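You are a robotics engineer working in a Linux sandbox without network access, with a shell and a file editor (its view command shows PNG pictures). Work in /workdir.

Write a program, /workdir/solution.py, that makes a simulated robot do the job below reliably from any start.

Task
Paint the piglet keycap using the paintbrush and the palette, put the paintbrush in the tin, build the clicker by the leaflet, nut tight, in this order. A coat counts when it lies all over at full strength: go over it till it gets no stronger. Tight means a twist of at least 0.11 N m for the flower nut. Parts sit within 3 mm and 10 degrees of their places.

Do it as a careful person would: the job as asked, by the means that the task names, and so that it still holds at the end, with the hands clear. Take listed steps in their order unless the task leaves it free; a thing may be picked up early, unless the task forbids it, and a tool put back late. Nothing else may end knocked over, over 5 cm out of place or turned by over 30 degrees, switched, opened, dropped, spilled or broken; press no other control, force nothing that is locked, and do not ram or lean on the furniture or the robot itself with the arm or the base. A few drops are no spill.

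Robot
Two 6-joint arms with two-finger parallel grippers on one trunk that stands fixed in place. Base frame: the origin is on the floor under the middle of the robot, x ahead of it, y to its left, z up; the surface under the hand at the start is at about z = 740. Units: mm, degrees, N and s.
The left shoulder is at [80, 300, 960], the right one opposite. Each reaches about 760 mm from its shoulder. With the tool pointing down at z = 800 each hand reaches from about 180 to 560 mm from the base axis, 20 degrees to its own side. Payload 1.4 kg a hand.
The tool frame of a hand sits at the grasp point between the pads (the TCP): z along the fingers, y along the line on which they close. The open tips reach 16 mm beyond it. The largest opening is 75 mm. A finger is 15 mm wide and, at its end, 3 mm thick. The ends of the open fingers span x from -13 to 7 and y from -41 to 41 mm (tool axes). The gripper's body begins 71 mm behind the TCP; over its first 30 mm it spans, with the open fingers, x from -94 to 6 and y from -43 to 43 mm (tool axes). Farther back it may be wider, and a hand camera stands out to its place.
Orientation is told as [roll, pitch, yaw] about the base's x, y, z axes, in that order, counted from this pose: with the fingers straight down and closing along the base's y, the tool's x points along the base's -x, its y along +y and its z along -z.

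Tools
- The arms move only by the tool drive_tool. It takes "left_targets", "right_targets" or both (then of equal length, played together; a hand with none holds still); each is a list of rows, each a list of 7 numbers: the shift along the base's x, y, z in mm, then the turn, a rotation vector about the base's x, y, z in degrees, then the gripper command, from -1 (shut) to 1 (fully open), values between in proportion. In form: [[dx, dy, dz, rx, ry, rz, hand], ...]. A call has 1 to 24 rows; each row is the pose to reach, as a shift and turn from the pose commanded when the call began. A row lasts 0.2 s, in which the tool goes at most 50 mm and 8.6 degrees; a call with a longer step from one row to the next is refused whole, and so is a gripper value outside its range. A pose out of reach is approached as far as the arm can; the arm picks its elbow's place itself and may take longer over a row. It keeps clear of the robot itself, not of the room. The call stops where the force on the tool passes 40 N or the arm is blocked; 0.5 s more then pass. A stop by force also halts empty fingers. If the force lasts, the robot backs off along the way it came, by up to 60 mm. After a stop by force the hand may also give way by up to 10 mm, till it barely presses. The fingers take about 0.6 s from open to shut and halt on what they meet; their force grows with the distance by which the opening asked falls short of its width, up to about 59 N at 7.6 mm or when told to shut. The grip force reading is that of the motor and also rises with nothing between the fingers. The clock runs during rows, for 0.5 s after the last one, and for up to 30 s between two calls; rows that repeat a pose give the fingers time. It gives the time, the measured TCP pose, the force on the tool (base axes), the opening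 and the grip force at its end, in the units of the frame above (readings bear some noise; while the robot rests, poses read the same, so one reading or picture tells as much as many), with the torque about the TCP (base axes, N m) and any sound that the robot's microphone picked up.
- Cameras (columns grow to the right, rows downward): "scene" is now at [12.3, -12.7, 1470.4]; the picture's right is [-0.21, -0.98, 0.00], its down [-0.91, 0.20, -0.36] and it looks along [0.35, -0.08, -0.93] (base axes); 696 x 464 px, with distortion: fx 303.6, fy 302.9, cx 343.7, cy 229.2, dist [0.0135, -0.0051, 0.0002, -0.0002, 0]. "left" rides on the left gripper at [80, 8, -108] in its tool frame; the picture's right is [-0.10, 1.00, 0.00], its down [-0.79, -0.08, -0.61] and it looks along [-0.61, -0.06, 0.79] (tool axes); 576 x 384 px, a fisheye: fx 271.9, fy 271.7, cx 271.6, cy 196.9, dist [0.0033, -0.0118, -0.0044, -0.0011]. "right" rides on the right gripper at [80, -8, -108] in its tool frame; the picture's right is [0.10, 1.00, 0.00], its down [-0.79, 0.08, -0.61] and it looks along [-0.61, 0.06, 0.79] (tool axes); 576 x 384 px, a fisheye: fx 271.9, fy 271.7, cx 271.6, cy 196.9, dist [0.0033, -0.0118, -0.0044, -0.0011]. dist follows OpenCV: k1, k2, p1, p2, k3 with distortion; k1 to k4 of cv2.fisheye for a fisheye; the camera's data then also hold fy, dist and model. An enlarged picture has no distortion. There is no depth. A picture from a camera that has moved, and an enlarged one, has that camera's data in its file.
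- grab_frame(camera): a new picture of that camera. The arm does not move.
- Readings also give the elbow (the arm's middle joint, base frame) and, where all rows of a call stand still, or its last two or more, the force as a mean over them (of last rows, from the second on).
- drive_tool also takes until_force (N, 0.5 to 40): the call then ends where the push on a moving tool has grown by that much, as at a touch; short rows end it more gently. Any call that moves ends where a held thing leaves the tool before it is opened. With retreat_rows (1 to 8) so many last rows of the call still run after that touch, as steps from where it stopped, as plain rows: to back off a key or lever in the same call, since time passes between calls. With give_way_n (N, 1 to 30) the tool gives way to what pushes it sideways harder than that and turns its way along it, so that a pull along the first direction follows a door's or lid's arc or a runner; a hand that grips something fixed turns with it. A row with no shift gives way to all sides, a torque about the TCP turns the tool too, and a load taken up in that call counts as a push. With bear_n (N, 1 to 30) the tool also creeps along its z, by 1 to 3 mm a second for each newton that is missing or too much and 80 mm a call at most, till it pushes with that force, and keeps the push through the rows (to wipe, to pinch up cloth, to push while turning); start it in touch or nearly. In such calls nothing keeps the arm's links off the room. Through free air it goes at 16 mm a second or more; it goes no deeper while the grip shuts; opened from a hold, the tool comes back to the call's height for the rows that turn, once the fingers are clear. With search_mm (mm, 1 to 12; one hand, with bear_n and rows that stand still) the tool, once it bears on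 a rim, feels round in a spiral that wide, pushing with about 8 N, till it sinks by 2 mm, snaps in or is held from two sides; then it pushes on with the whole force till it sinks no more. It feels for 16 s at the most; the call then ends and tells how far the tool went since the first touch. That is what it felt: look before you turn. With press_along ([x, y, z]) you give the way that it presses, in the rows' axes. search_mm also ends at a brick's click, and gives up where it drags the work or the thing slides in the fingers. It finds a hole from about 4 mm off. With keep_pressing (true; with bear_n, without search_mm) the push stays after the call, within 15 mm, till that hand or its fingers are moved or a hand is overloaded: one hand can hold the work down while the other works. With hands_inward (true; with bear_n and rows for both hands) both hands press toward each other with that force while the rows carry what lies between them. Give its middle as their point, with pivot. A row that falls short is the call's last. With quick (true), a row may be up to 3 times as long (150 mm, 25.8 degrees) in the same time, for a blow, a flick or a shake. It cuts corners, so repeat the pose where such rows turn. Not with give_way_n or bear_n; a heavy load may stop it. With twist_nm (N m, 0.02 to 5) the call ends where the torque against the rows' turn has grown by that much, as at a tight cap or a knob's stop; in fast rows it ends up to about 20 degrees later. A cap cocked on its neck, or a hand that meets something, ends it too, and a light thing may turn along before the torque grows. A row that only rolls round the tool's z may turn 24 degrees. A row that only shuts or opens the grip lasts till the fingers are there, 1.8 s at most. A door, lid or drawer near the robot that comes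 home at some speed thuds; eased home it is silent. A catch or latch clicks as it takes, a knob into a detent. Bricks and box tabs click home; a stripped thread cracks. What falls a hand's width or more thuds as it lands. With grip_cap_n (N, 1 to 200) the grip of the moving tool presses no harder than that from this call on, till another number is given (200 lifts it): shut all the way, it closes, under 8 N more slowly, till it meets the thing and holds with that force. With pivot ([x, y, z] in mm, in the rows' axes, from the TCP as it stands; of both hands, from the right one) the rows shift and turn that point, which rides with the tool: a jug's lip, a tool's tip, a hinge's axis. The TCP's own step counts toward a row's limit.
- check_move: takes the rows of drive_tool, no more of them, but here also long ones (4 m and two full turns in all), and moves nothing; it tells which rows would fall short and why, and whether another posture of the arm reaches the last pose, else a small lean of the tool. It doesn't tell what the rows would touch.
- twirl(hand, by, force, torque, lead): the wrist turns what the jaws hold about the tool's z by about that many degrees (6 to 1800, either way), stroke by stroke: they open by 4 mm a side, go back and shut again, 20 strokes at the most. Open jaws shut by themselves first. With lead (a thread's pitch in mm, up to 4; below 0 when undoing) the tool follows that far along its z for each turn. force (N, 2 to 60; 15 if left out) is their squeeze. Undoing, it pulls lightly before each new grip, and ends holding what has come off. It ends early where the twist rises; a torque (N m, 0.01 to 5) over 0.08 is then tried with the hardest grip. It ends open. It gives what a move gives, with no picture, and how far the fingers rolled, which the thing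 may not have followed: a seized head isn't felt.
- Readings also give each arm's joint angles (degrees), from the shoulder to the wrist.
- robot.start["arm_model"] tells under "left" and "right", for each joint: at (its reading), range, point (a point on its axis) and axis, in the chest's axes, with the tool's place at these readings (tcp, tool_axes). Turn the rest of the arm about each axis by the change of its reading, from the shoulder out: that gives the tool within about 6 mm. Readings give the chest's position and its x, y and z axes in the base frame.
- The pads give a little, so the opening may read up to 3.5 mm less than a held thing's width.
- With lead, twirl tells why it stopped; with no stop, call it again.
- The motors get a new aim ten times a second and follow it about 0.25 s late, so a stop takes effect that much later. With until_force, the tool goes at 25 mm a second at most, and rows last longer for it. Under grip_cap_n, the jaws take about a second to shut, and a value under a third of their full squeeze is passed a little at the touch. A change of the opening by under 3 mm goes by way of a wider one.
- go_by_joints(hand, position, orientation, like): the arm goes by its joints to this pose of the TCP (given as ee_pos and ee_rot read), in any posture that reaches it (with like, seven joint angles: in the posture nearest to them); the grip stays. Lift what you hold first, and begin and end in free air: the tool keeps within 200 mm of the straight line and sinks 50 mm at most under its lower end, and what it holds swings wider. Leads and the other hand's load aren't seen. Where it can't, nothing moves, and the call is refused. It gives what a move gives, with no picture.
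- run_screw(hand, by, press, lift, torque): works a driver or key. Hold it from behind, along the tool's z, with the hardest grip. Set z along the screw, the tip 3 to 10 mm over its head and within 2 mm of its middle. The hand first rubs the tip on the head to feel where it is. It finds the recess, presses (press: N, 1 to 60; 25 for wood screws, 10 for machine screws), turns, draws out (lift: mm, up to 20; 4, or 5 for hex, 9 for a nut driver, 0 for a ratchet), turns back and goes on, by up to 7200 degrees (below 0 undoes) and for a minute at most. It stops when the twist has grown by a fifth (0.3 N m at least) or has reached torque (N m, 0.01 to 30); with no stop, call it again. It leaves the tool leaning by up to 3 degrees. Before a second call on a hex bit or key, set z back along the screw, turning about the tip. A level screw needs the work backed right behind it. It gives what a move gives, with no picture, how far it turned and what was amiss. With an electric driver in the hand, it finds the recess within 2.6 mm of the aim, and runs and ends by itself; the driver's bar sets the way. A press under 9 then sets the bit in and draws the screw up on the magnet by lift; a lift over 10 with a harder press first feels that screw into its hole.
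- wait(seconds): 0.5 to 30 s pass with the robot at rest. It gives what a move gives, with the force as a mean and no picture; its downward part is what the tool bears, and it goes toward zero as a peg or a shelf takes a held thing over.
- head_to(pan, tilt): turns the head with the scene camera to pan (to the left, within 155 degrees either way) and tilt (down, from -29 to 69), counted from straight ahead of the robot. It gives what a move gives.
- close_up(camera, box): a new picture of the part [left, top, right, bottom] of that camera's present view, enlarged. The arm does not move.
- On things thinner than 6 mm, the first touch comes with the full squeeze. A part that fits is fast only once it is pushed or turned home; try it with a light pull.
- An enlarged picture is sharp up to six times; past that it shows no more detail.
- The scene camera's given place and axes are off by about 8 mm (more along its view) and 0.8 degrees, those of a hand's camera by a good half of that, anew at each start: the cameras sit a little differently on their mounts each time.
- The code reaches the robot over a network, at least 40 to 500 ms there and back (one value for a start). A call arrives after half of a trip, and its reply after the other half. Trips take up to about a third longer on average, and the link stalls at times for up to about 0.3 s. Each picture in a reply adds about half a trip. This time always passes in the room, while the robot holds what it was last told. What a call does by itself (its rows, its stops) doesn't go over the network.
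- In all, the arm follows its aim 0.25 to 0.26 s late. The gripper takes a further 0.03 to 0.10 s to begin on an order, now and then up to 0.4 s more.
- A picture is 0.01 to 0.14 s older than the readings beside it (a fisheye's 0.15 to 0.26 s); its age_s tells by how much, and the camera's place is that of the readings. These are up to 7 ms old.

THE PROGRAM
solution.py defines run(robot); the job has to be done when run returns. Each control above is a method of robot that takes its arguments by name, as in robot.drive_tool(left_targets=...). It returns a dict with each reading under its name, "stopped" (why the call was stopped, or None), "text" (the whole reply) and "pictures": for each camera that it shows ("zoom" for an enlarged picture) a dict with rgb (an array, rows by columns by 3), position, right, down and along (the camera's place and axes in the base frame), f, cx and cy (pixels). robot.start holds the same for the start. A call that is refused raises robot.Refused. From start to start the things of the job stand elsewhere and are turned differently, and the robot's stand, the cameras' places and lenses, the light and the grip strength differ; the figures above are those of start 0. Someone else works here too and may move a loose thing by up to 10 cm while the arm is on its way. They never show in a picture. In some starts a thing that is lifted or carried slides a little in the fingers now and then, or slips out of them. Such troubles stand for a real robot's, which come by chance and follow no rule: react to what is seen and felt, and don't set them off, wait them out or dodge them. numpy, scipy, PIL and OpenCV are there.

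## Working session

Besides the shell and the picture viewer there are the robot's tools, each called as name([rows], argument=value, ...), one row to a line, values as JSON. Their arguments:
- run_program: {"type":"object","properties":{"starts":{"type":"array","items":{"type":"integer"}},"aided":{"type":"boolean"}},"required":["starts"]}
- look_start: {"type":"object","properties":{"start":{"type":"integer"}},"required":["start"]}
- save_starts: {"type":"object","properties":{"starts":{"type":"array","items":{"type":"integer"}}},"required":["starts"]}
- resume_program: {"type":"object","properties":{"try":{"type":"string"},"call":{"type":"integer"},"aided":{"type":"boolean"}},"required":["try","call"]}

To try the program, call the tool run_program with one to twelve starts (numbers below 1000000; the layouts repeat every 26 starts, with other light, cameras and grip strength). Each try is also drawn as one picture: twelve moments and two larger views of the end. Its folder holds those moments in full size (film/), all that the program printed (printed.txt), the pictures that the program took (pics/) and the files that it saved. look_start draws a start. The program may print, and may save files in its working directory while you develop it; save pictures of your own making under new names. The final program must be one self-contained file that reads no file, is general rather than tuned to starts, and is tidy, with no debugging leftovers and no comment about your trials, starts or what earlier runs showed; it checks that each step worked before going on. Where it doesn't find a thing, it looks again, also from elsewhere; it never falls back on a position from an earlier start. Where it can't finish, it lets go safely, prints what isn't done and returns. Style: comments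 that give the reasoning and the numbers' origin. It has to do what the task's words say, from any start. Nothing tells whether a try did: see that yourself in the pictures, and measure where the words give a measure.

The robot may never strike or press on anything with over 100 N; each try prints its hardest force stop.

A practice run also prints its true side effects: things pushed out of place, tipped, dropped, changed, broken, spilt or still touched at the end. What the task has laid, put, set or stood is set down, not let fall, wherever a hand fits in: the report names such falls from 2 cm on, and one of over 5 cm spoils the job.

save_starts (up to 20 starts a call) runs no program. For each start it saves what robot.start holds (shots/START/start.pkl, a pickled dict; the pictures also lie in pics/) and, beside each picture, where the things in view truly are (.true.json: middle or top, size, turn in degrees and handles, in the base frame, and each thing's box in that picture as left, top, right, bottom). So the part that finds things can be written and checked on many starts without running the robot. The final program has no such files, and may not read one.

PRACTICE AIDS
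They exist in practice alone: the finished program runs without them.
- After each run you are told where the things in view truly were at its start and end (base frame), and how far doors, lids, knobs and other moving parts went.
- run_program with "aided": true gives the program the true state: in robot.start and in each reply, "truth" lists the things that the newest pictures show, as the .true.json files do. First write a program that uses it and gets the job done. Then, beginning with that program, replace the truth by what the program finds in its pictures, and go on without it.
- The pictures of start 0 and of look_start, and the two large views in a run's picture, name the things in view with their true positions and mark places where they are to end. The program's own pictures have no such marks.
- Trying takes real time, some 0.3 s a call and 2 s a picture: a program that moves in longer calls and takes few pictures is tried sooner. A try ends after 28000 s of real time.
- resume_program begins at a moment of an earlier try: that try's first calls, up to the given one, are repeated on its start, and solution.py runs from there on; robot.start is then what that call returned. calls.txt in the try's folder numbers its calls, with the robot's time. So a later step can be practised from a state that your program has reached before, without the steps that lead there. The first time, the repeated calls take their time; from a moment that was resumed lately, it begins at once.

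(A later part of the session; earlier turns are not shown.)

```bash
cd /workdir; cat src/p6*
```

```text
# ---------------------------------------------------------------------------------------------
# Finding, picking up and setting down
# ---------------------------------------------------------------------------------------------

class Grasp(NamedTuple):
    """A way to hold a thing, in its frame: the tool's axis goes through (x, 0, height), and the
    lowest corner of the 13 mm wide fingertips lies at the height `tip`."""

    width: float
    height: float
    tip: float
    x: float = 0
    yaw: float = 0
    lean: float = 0

    @property
    def opening(self):
        return self.width + 18

    @property
    def drawback(self):
        """In mm of ease. Leaning the tool adds reach, but upright and in the middle is surest."""
        return abs(self.lean) / 5 + abs(self.x) / 20

    @functools.cache
    def pose(self):
        slant = np.radians(self.lean)
        beyond = (self.height - self.tip - 6.5 * abs(np.sin(slant))) / np.cos(slant)
        return (at(self.x, 0, self.height) @ rz(self.yaw) @ ry(self.lean) @ DOWN
                @ at(-0.6, 0, beyond - FINGER[0][0]))


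def grasps(width, height, tip, xs=(0,), yaws=(0, 180)):
    return [Grasp(width, height, tip, *way)
            for way in itertools.product(xs, yaws, (0, -15, 15, -30, 30, -42))]


QUARTERS = (0, 90, 180, 270)
GRASPS = {
    # The base is taken by its walls or, where there is no room for that, by a switch's housing.
    "base": grasps(48, 12, 7, (0, -25, 25)) + grasps(15.6, 24, 20, SWITCH_X[1:], QUARTERS),
    "cover": grasps(44, 4.5, 1, (17, -21, 55, -59, 85, -90)),
    "nut": grasps(25.5, 9, 3, yaws=range(0, 360, 36)),
    "brush": grasps(8.5, BRUSH_RADIUS, 0.8),
    **{animal: grasps(29, 7, 2, yaws=QUARTERS) for animal in CAPS},
}


def best_shared(first, second):
    """The highest sum of two scores for the same hand and grasp, and these."""
    return max(((first[key] + second[key], key) for key in first if key in second),
               default=(-np.inf, None))


@functools.cache
def footprint(length, width):
    return np.vstack([rounded(length, width, 1, 15), (0, 0, 0)]) + (0, 0, 5)


def stretch(side, tool):
    """In mm of ease: a stretched arm jumps farther when its joints come unstuck."""
    return max(0, 90 - inverse(side, tool)[2]) / 5


class Hands(Arms):

    def __init__(self, robot):
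        super().__init__(robot)
        self.grasps = {}        # hand: how it took its load
        self.failed = []        # the hands and grasps that have failed on a thing as it lies
        self.table_top = None

    def survey(self):
        """Swing the arms out of the picture and find everything from the head."""
        rows = {side + "_targets": [[*map(float, share * self.shift_to(side, parked(side))), 0.85]
                                    for share in np.minimum(np.arange(1, 13) / 10, 1)]
                for side in SIDE}
        self.openings = {side: 1.85 * OPEN / 2 for side in SIDE}
        self.call("drive_tool", **rows)
        self.call("head_to", pan=0, tilt=62)
        wide = self.picture("scene")
        self.scene_given = wide.given
        for names in (["base"], ["cover"], ["leaflet"], ["tin"], ["palette"], ["brush"], ["nut"],
                      CAPS):
            self.lost.update(self.look_for("scene", names, wide=wide))
        if self.lifts.get("brush"):
            self.fixtures["rest"] = self.place("brush") @ at(-5, 0, -5), np.array([55, 20, 13.0])
        if "leaflet" in self.lifts:     # it stands at the back of the table, against the wall
            self.fixtures["wall"] = self.place("leaflet") @ at(300, 0, 0), np.array([100, 900, 900])
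        self.table_top = self.find_table(wide)

    def find_table(self, wide):
        """The part of the table that is 25 mm or more from its edge, as triangles."""
        rgb, points = wide.plan(inv(self.camera("scene")) @ at(*TABLE_MIDDLE, TABLE_Z),
                                TABLE_HALF, 5)
        inner = cv2.erode((wide.colours(rgb) == "table").astype(np.uint8), np.ones((11, 11)))
        patches = cv2.connectedComponents(inner)[1]
        largest = np.bincount(patches[inner > 0], minlength=2).argmax()
        things = [apply(self.place(name), self.kinds[name].corners()) for name in self.lifts]
        points = np.vstack([points[patches == largest] + (*TABLE_MIDDLE, 0), *things])
        return Delaunay(cv2.convexHull(points[:, :2].astype(np.float32))[:, 0])

    def vantages(self, side, point, height=110.0):
        """Free poses, best first, from which the hand's camera sees a point past the fingers."""
        room, found = self.room(side, alone=True, table=True), []
        heading = inverse(side, at(*point) @ DOWN)[0]
        for yaw, lean in itertools.product((0, -35, 35, -70, 70), (0, -15, -30)):
            tool = at(*point) @ rz(heading + yaw) @ ry(lean) @ DOWN @ up(-height)
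            ease = room.ease(tool)
            if ease > 5:
                found.append((min(ease, 30) + lean / 2 - abs(yaw) / 20, tool))
        return [tool for _, tool in sorted(found, key=lambda entry: -entry[0])]

    def calibrate(self, side):
        """Learn the arm's errors from the large things: they show the table's plane and link the
        hand's camera to the head's."""
        has_fingers = self.find_fingers(side)
        names = [name for name in ("base", "cover", "palette") if name in self.lifts]
        names.sort(key=lambda name: norm(self.state[name][:2] - arm_root(side)[:2, 3]))
        for name in names[:2]:
            poses = self.vantages(side, self.place(name)[:3, 3], 130)
            if poses:
                other = max(poses, key=lambda tool: norm(gap(poses[0], tool)[3:]))
                for tool in (poses[0], other):
                    self.travel(side, tool)
                    has_fingers = has_fingers or self.find_fingers(side)
                    if self.look_for(side, [name], self.state[name][:2], (170, 170)):
                        self.lost.add(name)
                    else:
                        self.lost.discard(name)
                    for near in names:
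                        if near != name and self.in_view(side, near):
                            self.look_at(side, near)
        self.park(side)
        self.log("calibrated", side, self.state[side, "offsets"], self.state[side, "mount"], self.state["scene"])  #D

    def in_view(self, eye, name):
        corners = apply(inv(self.camera(eye)) @ self.place(name), self.kinds[name].corners())
        return self.lenses[eye].shows(self.lenses[eye].project(corners)).mean() > 0.7

    def locate(self, name):
        """If a thing is lost, search for it from the head, and then from either hand."""
        if name in self.lifts and name not in self.lost:
            return
        for side in SIDE:
            self.park(side)
        missing = self.look_for("scene", [name])
        for y, x in itertools.product((120, -120, 340, -340), (310, 480)):
            side = "left" if y > 0 else "right"
            for tool in self.vantages(side, (x, y, TABLE_Z), 130)[:1] if missing else ():
                self.park(other_side(side))
                self.travel(side, tool)
                missing = self.look_for(side, [name], np.array([x, y]), (170, 170))
        if missing:
            raise Trouble(f"the {name} is nowhere to be seen")
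        self.lost.discard(name)

    def confirm(self, side, name):
        """Look at a thing with a hand's camera before acting on its place."""
        before = self.place(name)
        if not self.look_at(side, name) and self.look_for(side, [name], before[:2, 3], (140, 140)):
            self.lost.add(name)
        if name in self.lost or norm(gap(before, self.place(name))) > 15:
            self.failed.clear()
            raise Trouble(f"the {name} is not where it was")

    def approach(self, side, tool):
        """Travel, after sending the other arm away if it is near."""
        other = other_side(side)
        if norm(self.tool(other)[:2, 3] - tool[:2, 3]) < 350:
            self.park(other)
        self.travel(side, tool)

    def come_down(self, side, name, pose, opening):
        """Lower the tool to a pose in a thing's frame, looking at the thing on the way."""
        def tool(height):
            return up(height) @ self.place(name) @ pose

        close = self.kinds[name].size[2] + 8 - apply(pose, finger_solids(opening)[0])[:, 2].min()
        self.open_to(side, opening)
        self.approach(side, tool(max(close, 50)))
        self.confirm(side, name)
        self.move(side, tool(close), 10.0)
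        self.confirm(side, name)
        self.settle(side, tool(close), 1.2)
        self.move(side, tool(0), 4.0)
        self.log("at grasp", side, name, to_six(pose @ DOWN), gap(tool(0), self.tool(side)))  #D

    def grip(self, side, name, grasp):
        self.failed.append((side, grasp))       # till it has worked
        self.come_down(side, name, grasp.pose(), grasp.opening)
        self.open_to(side, SHUT)
        if abs(self.width(side) - grasp.width + 0.7) > 3:       # the pads give by 0.7 mm
            raise Trouble(f"the {side} hand did not get hold of the {name}")
        self.failed.clear()

    def pick(self, side, name, grasp):
        self.grip(side, name, grasp)
        # The fingers have drawn the thing to their middle and turned it parallel to them.
        spot, hold = (grasp.x, 0, grasp.height), inv(grasp.pose())
        pinched = apply(inv(self.tool(side)) @ self.place(name), spot) * (1, 0, 1)
        hold[:3, 3] += pinched - apply(hold, spot)
        self.loads[side], self.grasps[side] = (name, inv(self.mount(side)) @ hold), grasp
        self.grip_widths[side] = self.width(side)
        del self.lifts[name]
        self.rise(side, 35, 8.0)
        self.leaflet_margin = LEAFLET_MARGIN
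        self.look_in_hand(side)

    def look_in_hand(self, side):
        """Measure how the load sits in the fingers, where it may have slid; the picture."""
        name, guess = self.loads[side]
        if name == "brush":
            return self.look_at_brush(side)
        kind, screens = self.kinds[name], self.screens(side, False)
        view = self.picture(side, apply(guess, kind.corners()), 14)
        spread = np.array([2, 2, 2, 3, 3, 3])
        fit = Fit(view, kind.shape, guess, spread, 3, screens)
        if fit.share < 0.6:
            turns = kind.others if name == "nut" else [turn(inv(self.hold(side))[:3, 1] * angle)
                                                       for angle in (0, -12, 12)]
            slide = inv(self.hold(side))[:3, 0]
            far = [Fit(view, kind.shape, guess @ at(*(x * slide)) @ turned, 3 * spread, 5, screens)
                   for x in (0, -6, 6) for turned in turns]
            best = max(far, key=lambda fit: fit.share)
            if best.share >= max(0.6, fit.share + 0.15):        # else it has just met other edges
                fit = best
        self.log("in hand", side, name, f"{fit.share:.2f} {fit.count}", gap(guess, fit.pose), np.sqrt(np.diag(fit.covariance)), to_six(inv(DOWN) @ self.mount(side) @ fit.pose), fit=fit)  #D
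        if fit.share >= 0.5:
            self.loads[side] = name, kind.nearest_alike(fit.pose, guess)
        return view

    def look_at_brush(self, side):
        """The camera faces the brush square on: the ferrule's near end shows how far it has
        slid, and the far end how far it has swung about the grip. Whether the tuft is wet."""
        def moved(change):
            return guess @ grip @ ry(change[1]) @ at(change[0], 0, 0) @ inv(grip)

        def misses(change):
            """In mm at the brush; what the picture does not show stays as it was."""
            pairs = zip(apply(moved(change), FERRULE), ends)
            return np.hstack([0.05 * change] + [np.cross(mark, unit(end))
                                                for mark, end in pairs if end is not None])

        guess, grip = self.loads[side][1], at(self.grasps[side].x, 0, BRUSH_RADIUS)
        view = self.picture(side, apply(guess, FERRULE), 22)
        ends = ferrule_ends(view, guess)
        self.loads[side] = "brush", moved(least_squares(misses, (0.0, 0.0)).x)
        self.log("brush in hand", gap(guess, self.loads[side][1])[[0, 4]], *ferrule_ends.debug, apply(self.hold(side), (97, 0, 4.4)), view=view)  #D
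        return ends[1] is not None

    def is_loose(self, side):
        """Whether the load has slid or turned so far that it had better be taken anew."""
        slip = gap(inv(self.grasps[side].pose()), self.hold(side))
        if self.loads[side][0] == "brush":
            return abs(slip[0]) > 15 or norm(slip[3:]) > 15
        return slip[2] < -5 or norm(slip[3:5]) > 12

    def carrying(self, side, pose):
        """The tool's pose that puts its load at `pose`."""
        return pose @ inv(self.hold(side))

    def load_pose(self, side):
        return self.tool(side) @ self.hold(side)

    def easiest(self, side, choices, ignore=(), via=up(0)):
        """Of (drawback, pose) choices for a load, the one that the arm comes down to best.

        via: a further pose that the load takes on the way, in the frame of the last.
        """
        room, best = self.room(side, self.grasps[side].opening, ignore, alone=True), (-np.inf, None)
        for drawback, pose in choices:
            tool = self.carrying(side, pose)
            if 20 - drawback > best[0]:
                ease = room.ease(tool, up(30) @ tool, self.carrying(side, pose @ via))
                score = min(ease, 20) - drawback - stretch(side, tool)
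                if ease > 0 and score > best[0]:
                    best = score, pose
        if best[1] is None:
            raise Trouble(f"the {side} hand cannot take the {self.loads[side][0]} to its place")
        self.log("easiest", side, best[0], to_six(best[1]))  #D
        return best[1]

    def release(self, side):
        self.loads.pop(side, None)
        self.open_to(side, self.grasps[side].opening)
        self.rise(side, 35)

    def put_down(self, side, pose):
        name, _ = self.loads[side]
        self.approach(side, self.carrying(side, up(15) @ pose))
        self.look_in_hand(side)
        self.settle(side, self.carrying(side, up(15) @ pose), 3)
        self.move(side, self.carrying(side, up(-1) @ pose), 4.0)
        self.note_place(name, self.load_pose(side), 0.0, (1.5, 1.5, 3))
        self.release(side)
        self.confirm(side, name)

    def put_aside(self, side):
        name, _ = self.loads[side]
        here = self.load_pose(side)
        spots = self.free_spots(name, here[:2, 3], yaw_of(here) + np.r_[0, -45, 45], 25)
        self.put_down(side, self.easiest(side, [(rank / 30, spot) for rank, spot
                                                in enumerate(itertools.islice(spots, 900))]))

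    def is_free(self, name, pose, margin, overhang=False):
        """Whether a thing at `pose` would lie on the table with `margin` round it."""
        points = apply(pose, footprint(*self.kinds[name].size[:2]))
        balls = np.c_[points, np.full(len(points), margin)]
        return (self.table_top.find_simplex(points[-1 if overhang else 0:, :2]).min() >= 0
                and all(box_distances(box, balls).min() > 0 for box in self.boxes((name,))))

    def free_spots(self, name, near, yaws, margin):
        """Free places for a thing, nearest to `near` first."""
        grid = np.mgrid[240:560:20, -360:460:20].reshape(2, -1).T
        spots = (on_table(x, y, yaw) for x, y in grid[norm(grid - near).argsort()] for yaw in yaws)
        return (spot for spot in spots if self.is_free(name, spot, margin))

    def grasp_scores(self, name, pose, keys=None, ignore=()):
        """For each hand and grasp that can hold a thing at `pose`: how well."""
        scores, rooms = {}, {}
        if name == "brush" and self.lifts.get(name):
            ignore = ("rest",)      # the fingers fit between its two forks
        for side, grasp in itertools.product(SIDE, GRASPS[name]) if keys is None else keys:
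            if (side, grasp.width) not in rooms:
                rooms[side, grasp.width] = self.room(side, grasp.opening, (name, *ignore),
                                                     alone=True)
            tool = pose @ grasp.pose()
            ease = rooms[side, grasp.width].ease(tool, up(45) @ tool)
            if ease > 0 and pose[2, 3] + grasp.tip > TABLE_Z:
                scores[side, grasp] = min(ease, 15) - grasp.drawback - stretch(side, tool)
        return scores

    def relay_spot(self, name, here, wanted):
        """Where a thing is best laid so that it can be taken as wanted: score, spot and grasp."""
        keys = [key for scores in (here, wanted) for key in sorted(scores, key=scores.get)[-6:]]
        best = (-np.inf, None, None)
        spots = self.free_spots(name, self.state[name][:2], range(0, 360, 30), 25)
        for spot in itertools.islice(spots, 2500):
            there = {key: min(score + key[1].drawback - 12, 0)
                     for key, score in self.grasp_scores(name, spot, keys).items()}
            (first, key), (second, _) = best_shared(here, there), best_shared(there, wanted)
            if first + second > best[0]:
                best = first + second, spot, key
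            if best[0] > max(here.values()) + max(wanted.values()) - 2:
                break
        return best

    def rake_plans(self, name):
        """Ways to slide a thing over the table: a score, the hand, its opening, and the tool's
        first pose and the pull in the thing's frame.

        A small thing is pinched across whatever corners, a long one drawn from behind.
        """
        kind, place = self.kinds[name], self.place(name)
        for side, yaw, lean in itertools.product(
                sorted(SIDE.keys() - self.loads), QUARTERS if kind.is_long else range(0, 360, 15),
                (-15, -30, -42, -50) if kind.is_long else (42, 30, 0, -30, -42, -50)):
            length, width, height = np.ptp(apply(rz(-yaw), kind.corners()), axis=0)
            behind = length / 2 + 9 + min(height, BASE_TOP) * np.tan(np.radians(-lean))
            opening, x = (min(width / 3, 60), behind) if kind.is_long else (width + 12, 0)
            start = rz(yaw) @ Grasp(0, 5, 2, x, 0, lean).pose()
            room = self.room(side, opening, (name,), alone=True)
            ease = room.ease(place @ start, up(45) @ place @ start)
            for way, bearing in itertools.product((80, 50), (180,) if kind.is_long else
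                                                  range(0, 360, 45)) if ease > 0 else ():
                pull = at(*apply(rz(yaw + bearing), (way, 0, 0)))
                if (room.ease(place @ to_pose(to_six(pull) / 2) @ start, place @ pull @ start) > 0
                        and self.is_free(name, place @ pull, 3, overhang=True)):
                    after = max(self.grasp_scores(name, place @ pull).values(), default=-20)
                    yield min(ease, 10) - abs(lean) / 10 + after, side, opening, start, pull

    def rake(self, name):
        """Draw a thing that no grasp reaches to where one does."""
        plans = list(self.rake_plans(name))
        if not plans:
            # The next try may go nearer to the leaflet, in case that is what is in the way.
            self.leaflet_margin = max(self.leaflet_margin - 5, 2)
            raise Trouble(f"the {name} is out of reach")
        _, side, opening, start, pull = max(plans, key=lambda plan: plan[0])
        self.log("rake", side, name, max(plan[0] for plan in plans), to_six(start))  #D
        self.come_down(side, name, start, opening)
        if not self.kinds[name].is_long:
            self.open_to(side, SHUT)
        self.move(side, self.place(name) @ pull @ start, 5.0)
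        self.open_to(side, opening)
        self.shift(side, shift_between(self.place(name) @ pull, self.place(name)) / 10)
        self.rise(side, 45)
        self.note_place(name, self.place(name) @ pull)
        if self.look_for(side, [name], self.state[name][:2], (140, 140)):
            self.lost.add(name)

    def ways_to_take(self, name, wanted=()):
        """The scores of the free hands' grasps for a thing as it lies."""
        self.locate(name)
        keys = [key for key in {*itertools.product(SIDE, GRASPS[name]), *wanted}
                if key[0] not in self.loads]
        return {key: score - 6 * self.failed.count(key) for key, score
                in self.grasp_scores(name, self.place(name), sorted(keys)).items()}

    def fetch(self, name, wanted):
        """Have a thing in one of the hands and grasps that are scored in `wanted`; the hand.

        If none of them suits the way it lies or is held, it is first laid elsewhere.
        """
        for side in list(self.loads):
            if self.loads[side][0] == name and self.is_loose(side):
                self.put_aside(side)
        held = {(side, self.grasps[side]): 0 for side in self.loads if self.loads[side][0] == name}
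        for side, _ in held.keys() & wanted.keys():
            return side
        here = held or self.ways_to_take(name, wanted)
        if not here and name != "brush":
            self.rake(name)
            here = self.ways_to_take(name, wanted)
        if not here or not wanted:
            raise Trouble(f"the {name} or its place is out of reach")
        score, key = best_shared(here, wanted)
        # The ease that is worth laying a thing down. A brush on the table is hard to take.
        cost = 40 if name == "brush" else 12
        if score < max(here.values()) + max(wanted.values()) - cost:
            other, spot, first = self.relay_spot(name, here, wanted)
            self.log("relay", name, score, other, None if spot is None else to_six(spot), first)  #D
            if other - cost > score:
                if not held:
                    self.pick(first[0], name, first[1])
                self.put_down(first[0], spot)
                _, key = best_shared(self.grasp_scores(name, self.place(name), wanted), wanted)
        if key is None:
            raise Trouble(f"no grasp takes the {name} to its place")
        self.pick(key[0], name, key[1])
        return key[0]
```

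```bash
cd /workdir; cat dev/l.sh; grep -n -E 'STEP|not there|candidate|see .* base|pressed|height|TROUBLE|KEEP' runs/067_start206/log.txt | tail -n 120 | cut -c1-200
```

```text
#!/bin/bash
# l.sh RUN_START(e.g. 043_0) [pattern-to-keep] [width]: log without drive lines
d=$(echo $1 | sed 's/_/_start/'); [ -d /workdir/runs/$d ] || d=$(basename $(ls -d /workdir/runs/$1* | head -1))
grep -v -E '   >|   text|route|  truth|KEEP' /workdir/runs/$d/log.txt | grep -E "${2:-.}" | cut -c1-${3:-170}
53:[30 25] candidate left cover cover [769.48 251.3 ] 0.22 68 [np.float64(0.22)] #31
54:[31 25] candidate left cover cover [607.48 203.3 ] 0.28 74 [np.float64(0.28)] #32
57:[34 28] candidate left cover cover [688.48 230.3 ] 0.29 96 [np.float64(0.29)] #33
58:[35 28] candidate left cover cover [769.48 260.3 ] 0.24 80 [np.float64(0.24)] #34
59:[36 28] candidate left cover cover [607.48 203.3 ] 0.17 41 [np.float64(0.17)] #35
60:[37 28] candidate left cover cover [847.48 293.3 ] 0.21 69 [np.float64(0.21)] #36
64:[38 33] KEEP 16 call 38
76:[38 33] STEP calibrate the right arm 
80:[42 37] candidate right base base [ 419.02 -121.95] 0.82 393 [np.float64(0.82)] #38
81:[42 37] see right base share 0.82 seen 0.91 chi 0 [ 1.83 -9.64 -0.53  0.12  0.34 -1.58] [0.41 0.28 0.6  0.47 0.35 0.18] #39
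83:[44 37] not there right cover 0.00 0 [1.29 1.14 1.59 0.12 0.17 0.35] #41
86:[47 40] candidate right base base [ 417.99 -130.26] 0.75 352 [np.float64(0.75)] #42
87:[47 40] see right base share 0.75 seen 0.89 chi 3 [ 1.73 -1.75  0.23 -0.84  0.01  0.09] [0.21 0.27 0.57 0.55 0.4  0.18] #43
92:[52 44] candidate right palette palette [ 548.43 -366.99] 0.89 284 [np.float64(0.89)] #46
97:[56 48] candidate right palette palette [ 550.04 -363.33] 0.91 292 [np.float64(0.91)] #49
102:[57 52] KEEP 15 call 57
114:[57 52] STEP paint the piglet's first wall 
115:[57 52] relay piglet -5.16 5.16 [ 480.   20.  740.    0.    0. -120.] ('left', Grasp(width=29, height=7, tip=2, x=0, yaw=90, lean=-30)) 
120:[61 60] not there left piglet 0.10 19 [20.96 18.42 20.55  3.45  2.14  2.97] #51
121:[63 60] candidate left piglet piglet [528.39   2.86] 0.90 174 0.88 #52
252:[155 220] KEEP 14 call 155
262:[155 220] STEP paint the piglet's second wall 
263:[155 220] relay piglet -inf -1.12 [480.  60. 740.   0.  -0. 180.] ('left', Grasp(width=29, height=7, tip=2, x=0, yaw=90, lean=-15)) 
373:[234 362] KEEP 13 call 234
383:[234 362] STEP paint the piglet's third wall 
384:[234 362] relay piglet -inf -1.12 [480.  60. 740.   0.   0.  90.] ('left', Grasp(width=29, height=7, tip=2, x=0, yaw=180, lean=-15)) 
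486:[307 490] KEEP 12 call 307
496:[307 490] STEP paint the piglet's fourth wall 
497:[307 490] relay piglet -inf -1.12 [480.  60. 740.   0.   0.   0.] ('left', Grasp(width=29, height=7, tip=2, x=0, yaw=270, lean=-15)) 
611:[388 631] KEEP 11 call 388
621:[388 631] STEP put the brush in the tin 
635:[398 646] KEEP 10 call 398
645:[398 646] STEP lay the piglet down 
655:[405 656] KEEP 9 call 405
666:[405 656] STEP make room to build 
673:[409 670] see right base share 0.78 seen 0.92 chi 3 [-1.18  0.6  -1.87  0.69  0.03 -0.14] [0.16 0.24 0.42 0.47 0.29 0.18] #187
675:[411 672] see right base share 0.78 seen 0.91 chi 2 [-0.01 -0.37 -0.2   0.42 -0.1  -0.11] [0.15 0.22 0.37 0.42 0.26 0.17] #188
691:[425 694] see right base share 0.80 seen 0.91 chi 3 [-2.27  1.09 -2.56  0.43  0.37 -0.03] [0.14 0.22 0.38 0.43 0.25 0.17] #191
692:[425 694] KEEP 8 call 425
703:[425 694] STEP put the cover on 
707:[429 702] candidate scene cover cover [668. 238.] 0.94 313 [np.float64(0.94)] #192
709:[429 702] relay cover 1.63 15.11 [500. 240. 740.   0.   0. 120.] ('left', Grasp(width=44, height=4.5, tip=1, x=55, yaw=180, lean=-42)) 
744:[458 747] see left base share 0.67 seen 0.42 chi 20 [ 6.51  4.03 -2.33 -0.49 -0.42  0.12] [0.26 0.24 0.48 0.39 0.43 0.21] #202
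747:[460 748] see left base share 0.65 seen 0.44 chi 2 [-1.56  0.06  0.35  0.01 -0.03 -0.09] [0.29 0.27 0.55 0.4  0.46 0.22] #203
758:[466 758] height [ 0.9  -1.16 33.68 -0.3  -2.75  0.37] 
765:[469 764] see left base share 0.73 seen 0.41 chi 9 [ 3.28  1.39  0.01 -0.54 -0.48  0.13] [0.44 0.27 0.54 0.42 0.56 0.24] #206
768:[471 765] see left base share 0.77 seen 0.39 chi 1 [-0.8  -0.31 -0.1  -0.11  0.2   0.21] [0.32 0.25 0.49 0.39 0.47 0.23] #207
782:[480 780] height [-1.   -0.87 19.71 -0.11 -0.07 -0.19] 
790:[483 783] KEEP 7 call 483
800:[483 783] STEP put the nut on 
817:[496 808] see left base share 0.62 seen 0.89 chi 7 [ 1.91 -0.45 -0.28  1.43 -0.23  0.3 ] [0.35 0.43 0.63 0.66 0.33 0.2 ] #214
820:[499 810] see left base share 0.61 seen 0.87 chi 2 [ 0.36  0.33 -0.02  0.86 -0.08  0.04] [0.25 0.35 0.48 0.57 0.29 0.2 ] #216
833:[507 822] height [   0.12    0.72   32.43    0.28    0.1  -119.77] 
841:[510 825] KEEP 6 call 510
850:[510 825] STEP tighten the nut 
857:[514 836] see right base share 0.71 seen 0.88 chi 10 [-1.36  0.95 -2.09  1.38  0.29  0.24] [0.45 0.19 0.32 0.35 0.19 0.11] #220
859:[516 838] see right base share 0.68 seen 0.88 chi 8 [-0.01 -0.11 -0.18  0.95 -0.06 -0.09] [0.37 0.16 0.3  0.3  0.18 0.11] #221
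867:[522 850] see left base share 0.70 seen 0.47 chi 7 [ 1.17  4.57 -0.57  1.14 -0.49 -0.49] [0.27 0.31 0.69 0.57 0.45 0.16] #222
1050:[630 1126] KEEP 5 call 630
1059:[630 1126] STEP click the hen on 
1078:[645 1154] not there left base 0.17 40 [1.82 2.35 1.68 0.38 0.27 0.48] #241
1079:[647 1154] candidate left base base [386.84 -12.11] 0.66 164 [np.float64(0.66)] #242
1080:[647 1154] see left base share 0.66 seen 0.54 chi 499 [37.1   9.47 -3.7   0.94  0.37  0.98] [0.3  0.26 0.49 0.53 0.55 0.16] #243
1081:[647 1154] TROUBLE click the hen on the base is not where it was 
1082:[647 1154] STEP click the hen on 
1085:[649 1157] see left base share 0.60 seen 0.51 chi 4 [-0.29  1.05 -1.58  0.95  0.37  0.04] [0.35 0.3  0.6  0.65 0.68 0.19] #244
1088:[652 1158] see left base share 0.62 seen 0.44 chi 1 [-0.13 -0.06 -0.63  0.07 -0.   -0.11] [0.34 0.25 0.54 0.52 0.69 0.18] #246
1099:[658 1173] height [-0.34 -0.18 26.41 -0.05 -0.1  -0.23] 
1100:[658 1173] pressed hen False 0 
1104:[661 1178] see left base share 0.57 seen 0.53 chi 1 [-0.22  0.37 -0.5  -0.01 -0.02 -0.02] [0.36 0.27 0.66 0.53 0.68 0.19] #247
1107:[664 1179] see left base share 0.64 seen 0.48 chi 2 [-0.69  0.14 -0.22  0.23 -0.03 -0.  ] [0.33 0.26 0.58 0.53 0.63 0.18] #249
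1118:[670 1194] height [-0.84 -0.84 26.13 -0.62  0.27  0.01] 
1119:[670 1194] pressed hen False 0 
1123:[673 1199] see left base share 0.65 seen 0.49 chi 8 [ 1.42  0.1  -0.85  0.37 -0.2   0.18] [0.36 0.28 0.63 0.56 0.68 0.19] #250
1126:[676 1200] see left base share 0.57 seen 0.49 chi 1 [ 0.42 -0.02  0.21 -0.38 -0.3  -0.08] [0.34 0.25 0.57 0.51 0.67 0.18] #252
1136:[681 1213] height [-1.77  0.34 25.25 -0.3  -0.14  0.01] 
1137:[681 1213] pressed hen False 0 
1141:[684 1218] see left base share 0.60 seen 0.51 chi 24 [-2.28  0.87 -0.44 -0.1  -0.11 -0.31] [0.34 0.26 0.63 0.52 0.66 0.19] #253
1144:[687 1219] see left base share 0.72 seen 0.47 chi 2 [-0.47 -0.04 -0.28  0.56  0.26  0.14] [0.34 0.28 0.6  0.59 0.64 0.19] #255
1152:[690 1228] height [ 2.64 -0.17 25.14 -0.24 -0.16  0.05] 
1153:[690 1228] pressed hen False 0 
1157:[693 1233] see left base share 0.61 seen 0.48 chi 15 [ 2.07 -0.54 -0.21 -0.05 -0.47  0.17] [0.37 0.25 0.61 0.5  0.71 0.18] #256
1160:[696 1234] see left base share 0.63 seen 0.49 chi 3 [ 0.9   0.12  0.12  0.05 -0.06  0.05] [0.34 0.25 0.61 0.5  0.63 0.18] #258
1171:[702 1249] height [ 0.07  2.88 25.33 -0.28 -0.11  0.18] 
1172:[702 1249] pressed hen False 0 
1176:[705 1254] see left base share 0.54 seen 0.56 chi 14 [-1.77  0.5   0.28  0.11 -0.41 -0.25] [0.36 0.32 0.64 0.65 0.69 0.19] #259
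1179:[708 1255] see left base share 0.69 seen 0.48 chi 2 [-0.66  0.36 -0.15  0.62  0.36  0.07] [0.32 0.29 0.57 0.61 0.61 0.18] #261
1190:[714 1270] height [-0.39 -3.06 25.73 -0.46  0.09  0.05] 
1191:[714 1270] pressed hen False 0 
1195:[717 1275] not there left base 0.45 111 [0.55 0.6  0.51 0.17 0.17 0.34] #262
1196:[719 1275] candidate left base base [398.43  14.59] 0.75 158 [np.float64(0.75)] #263
1197:[719 1275] see left base share 0.75 seen 0.45 chi 3395 [-35.76  -0.33  -0.65  -0.35   0.21   0.19] [0.28 0.33 0.87 0.55 0.52 0.2 ] #264
1198:[719 1275] TROUBLE click the hen on the base is not where it was 
1199:[719 1275] STEP click the hen on 
1202:[721 1278] see left base share 0.65 seen 0.54 chi 6 [-1.7   0.05  0.54 -0.2   0.04 -0.13] [0.31 0.29 0.67 0.55 0.59 0.16] #265
1205:[724 1279] see left base share 0.66 seen 0.48 chi 4 [-1.06  0.31 -0.4   0.09  0.02 -0.15] [0.29 0.26 0.6  0.51 0.58 0.16] #267
1214:[728 1290] height [-0.2   0.41 30.27  0.05  0.26 -0.11] 
1215:[728 1290] pressed hen True 0 
1219:[731 1294] KEEP 4 call 731
1227:[731 1294] STEP click the cow on 
1228:[731 1294] relay cow -1.47 12.56 [360. 180. 740.   0.   0. 150.] ('right', Grasp(width=29, height=7, tip=2, x=0, yaw=270, lean=-42)) 
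1269:[764 1364] see left base share 0.59 seen 0.62 chi 4 [ 1.09  2.13 -2.66  0.45  0.63  0.12] [0.29 0.27 0.47 0.56 0.56 0.17] #276
1272:[767 1366] see left base share 0.68 seen 0.57 chi 1 [ 0.03  0.16 -0.4   0.57  0.02  0.14] [0.3  0.29 0.46 0.63 0.55 0.17] #278
1281:[771 1376] height [ 0.88  0.11 29.91  0.28 -0.39 -0.1 ] 
1282:[771 1376] pressed cow True 0 
1286:[774 1381] KEEP 3 call 774
1293:[774 1381] STEP click the panda on 
1308:[786 1402] see left base share 0.79 seen 0.30 chi 5 [ 1.    1.45 -2.19  0.34 -0.73 -0.11] [0.26 0.47 0.44 1.18 0.29 0.14] #282
1311:[789 1403] see left base share 0.87 seen 0.29 chi 3 [ 0.83 -0.2  -0.23 -0.23 -0.43 -0.05] [0.25 0.41 0.44 0.99 0.32 0.14] #284
1322:[795 1418] height [-0.51  0.66 29.64  0.14 -0.04 -0.13] 
1323:[795 1418] pressed panda True 0 
1327:[798 1422] KEEP 2 call 798
1333:[798 1422] STEP click the piglet on 
1348:[810 1443] see left base share 0.72 seen 0.46 chi 5 [-2.71  1.13 -0.77  0.15 -0.09 -0.04] [0.22 0.52 0.53 1.09 0.43 0.18] #288
1351:[813 1444] see left base share 0.71 seen 0.29 chi 1 [-0.42 -0.3  -0.32 -0.18  0.05  0.02] [0.3  0.45 0.9  0.95 0.76 0.2 ] #290
1360:[817 1454] height [-0.73  0.55 29.29  0.24 -0.03  0.22] 
1361:[817 1454] pressed piglet True 0 
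1365:[820 1459] KEEP 1 call 820
1370:[820 1459] STEP take the hands away 
1374:[822 1465] KEEP 0 call 822
```

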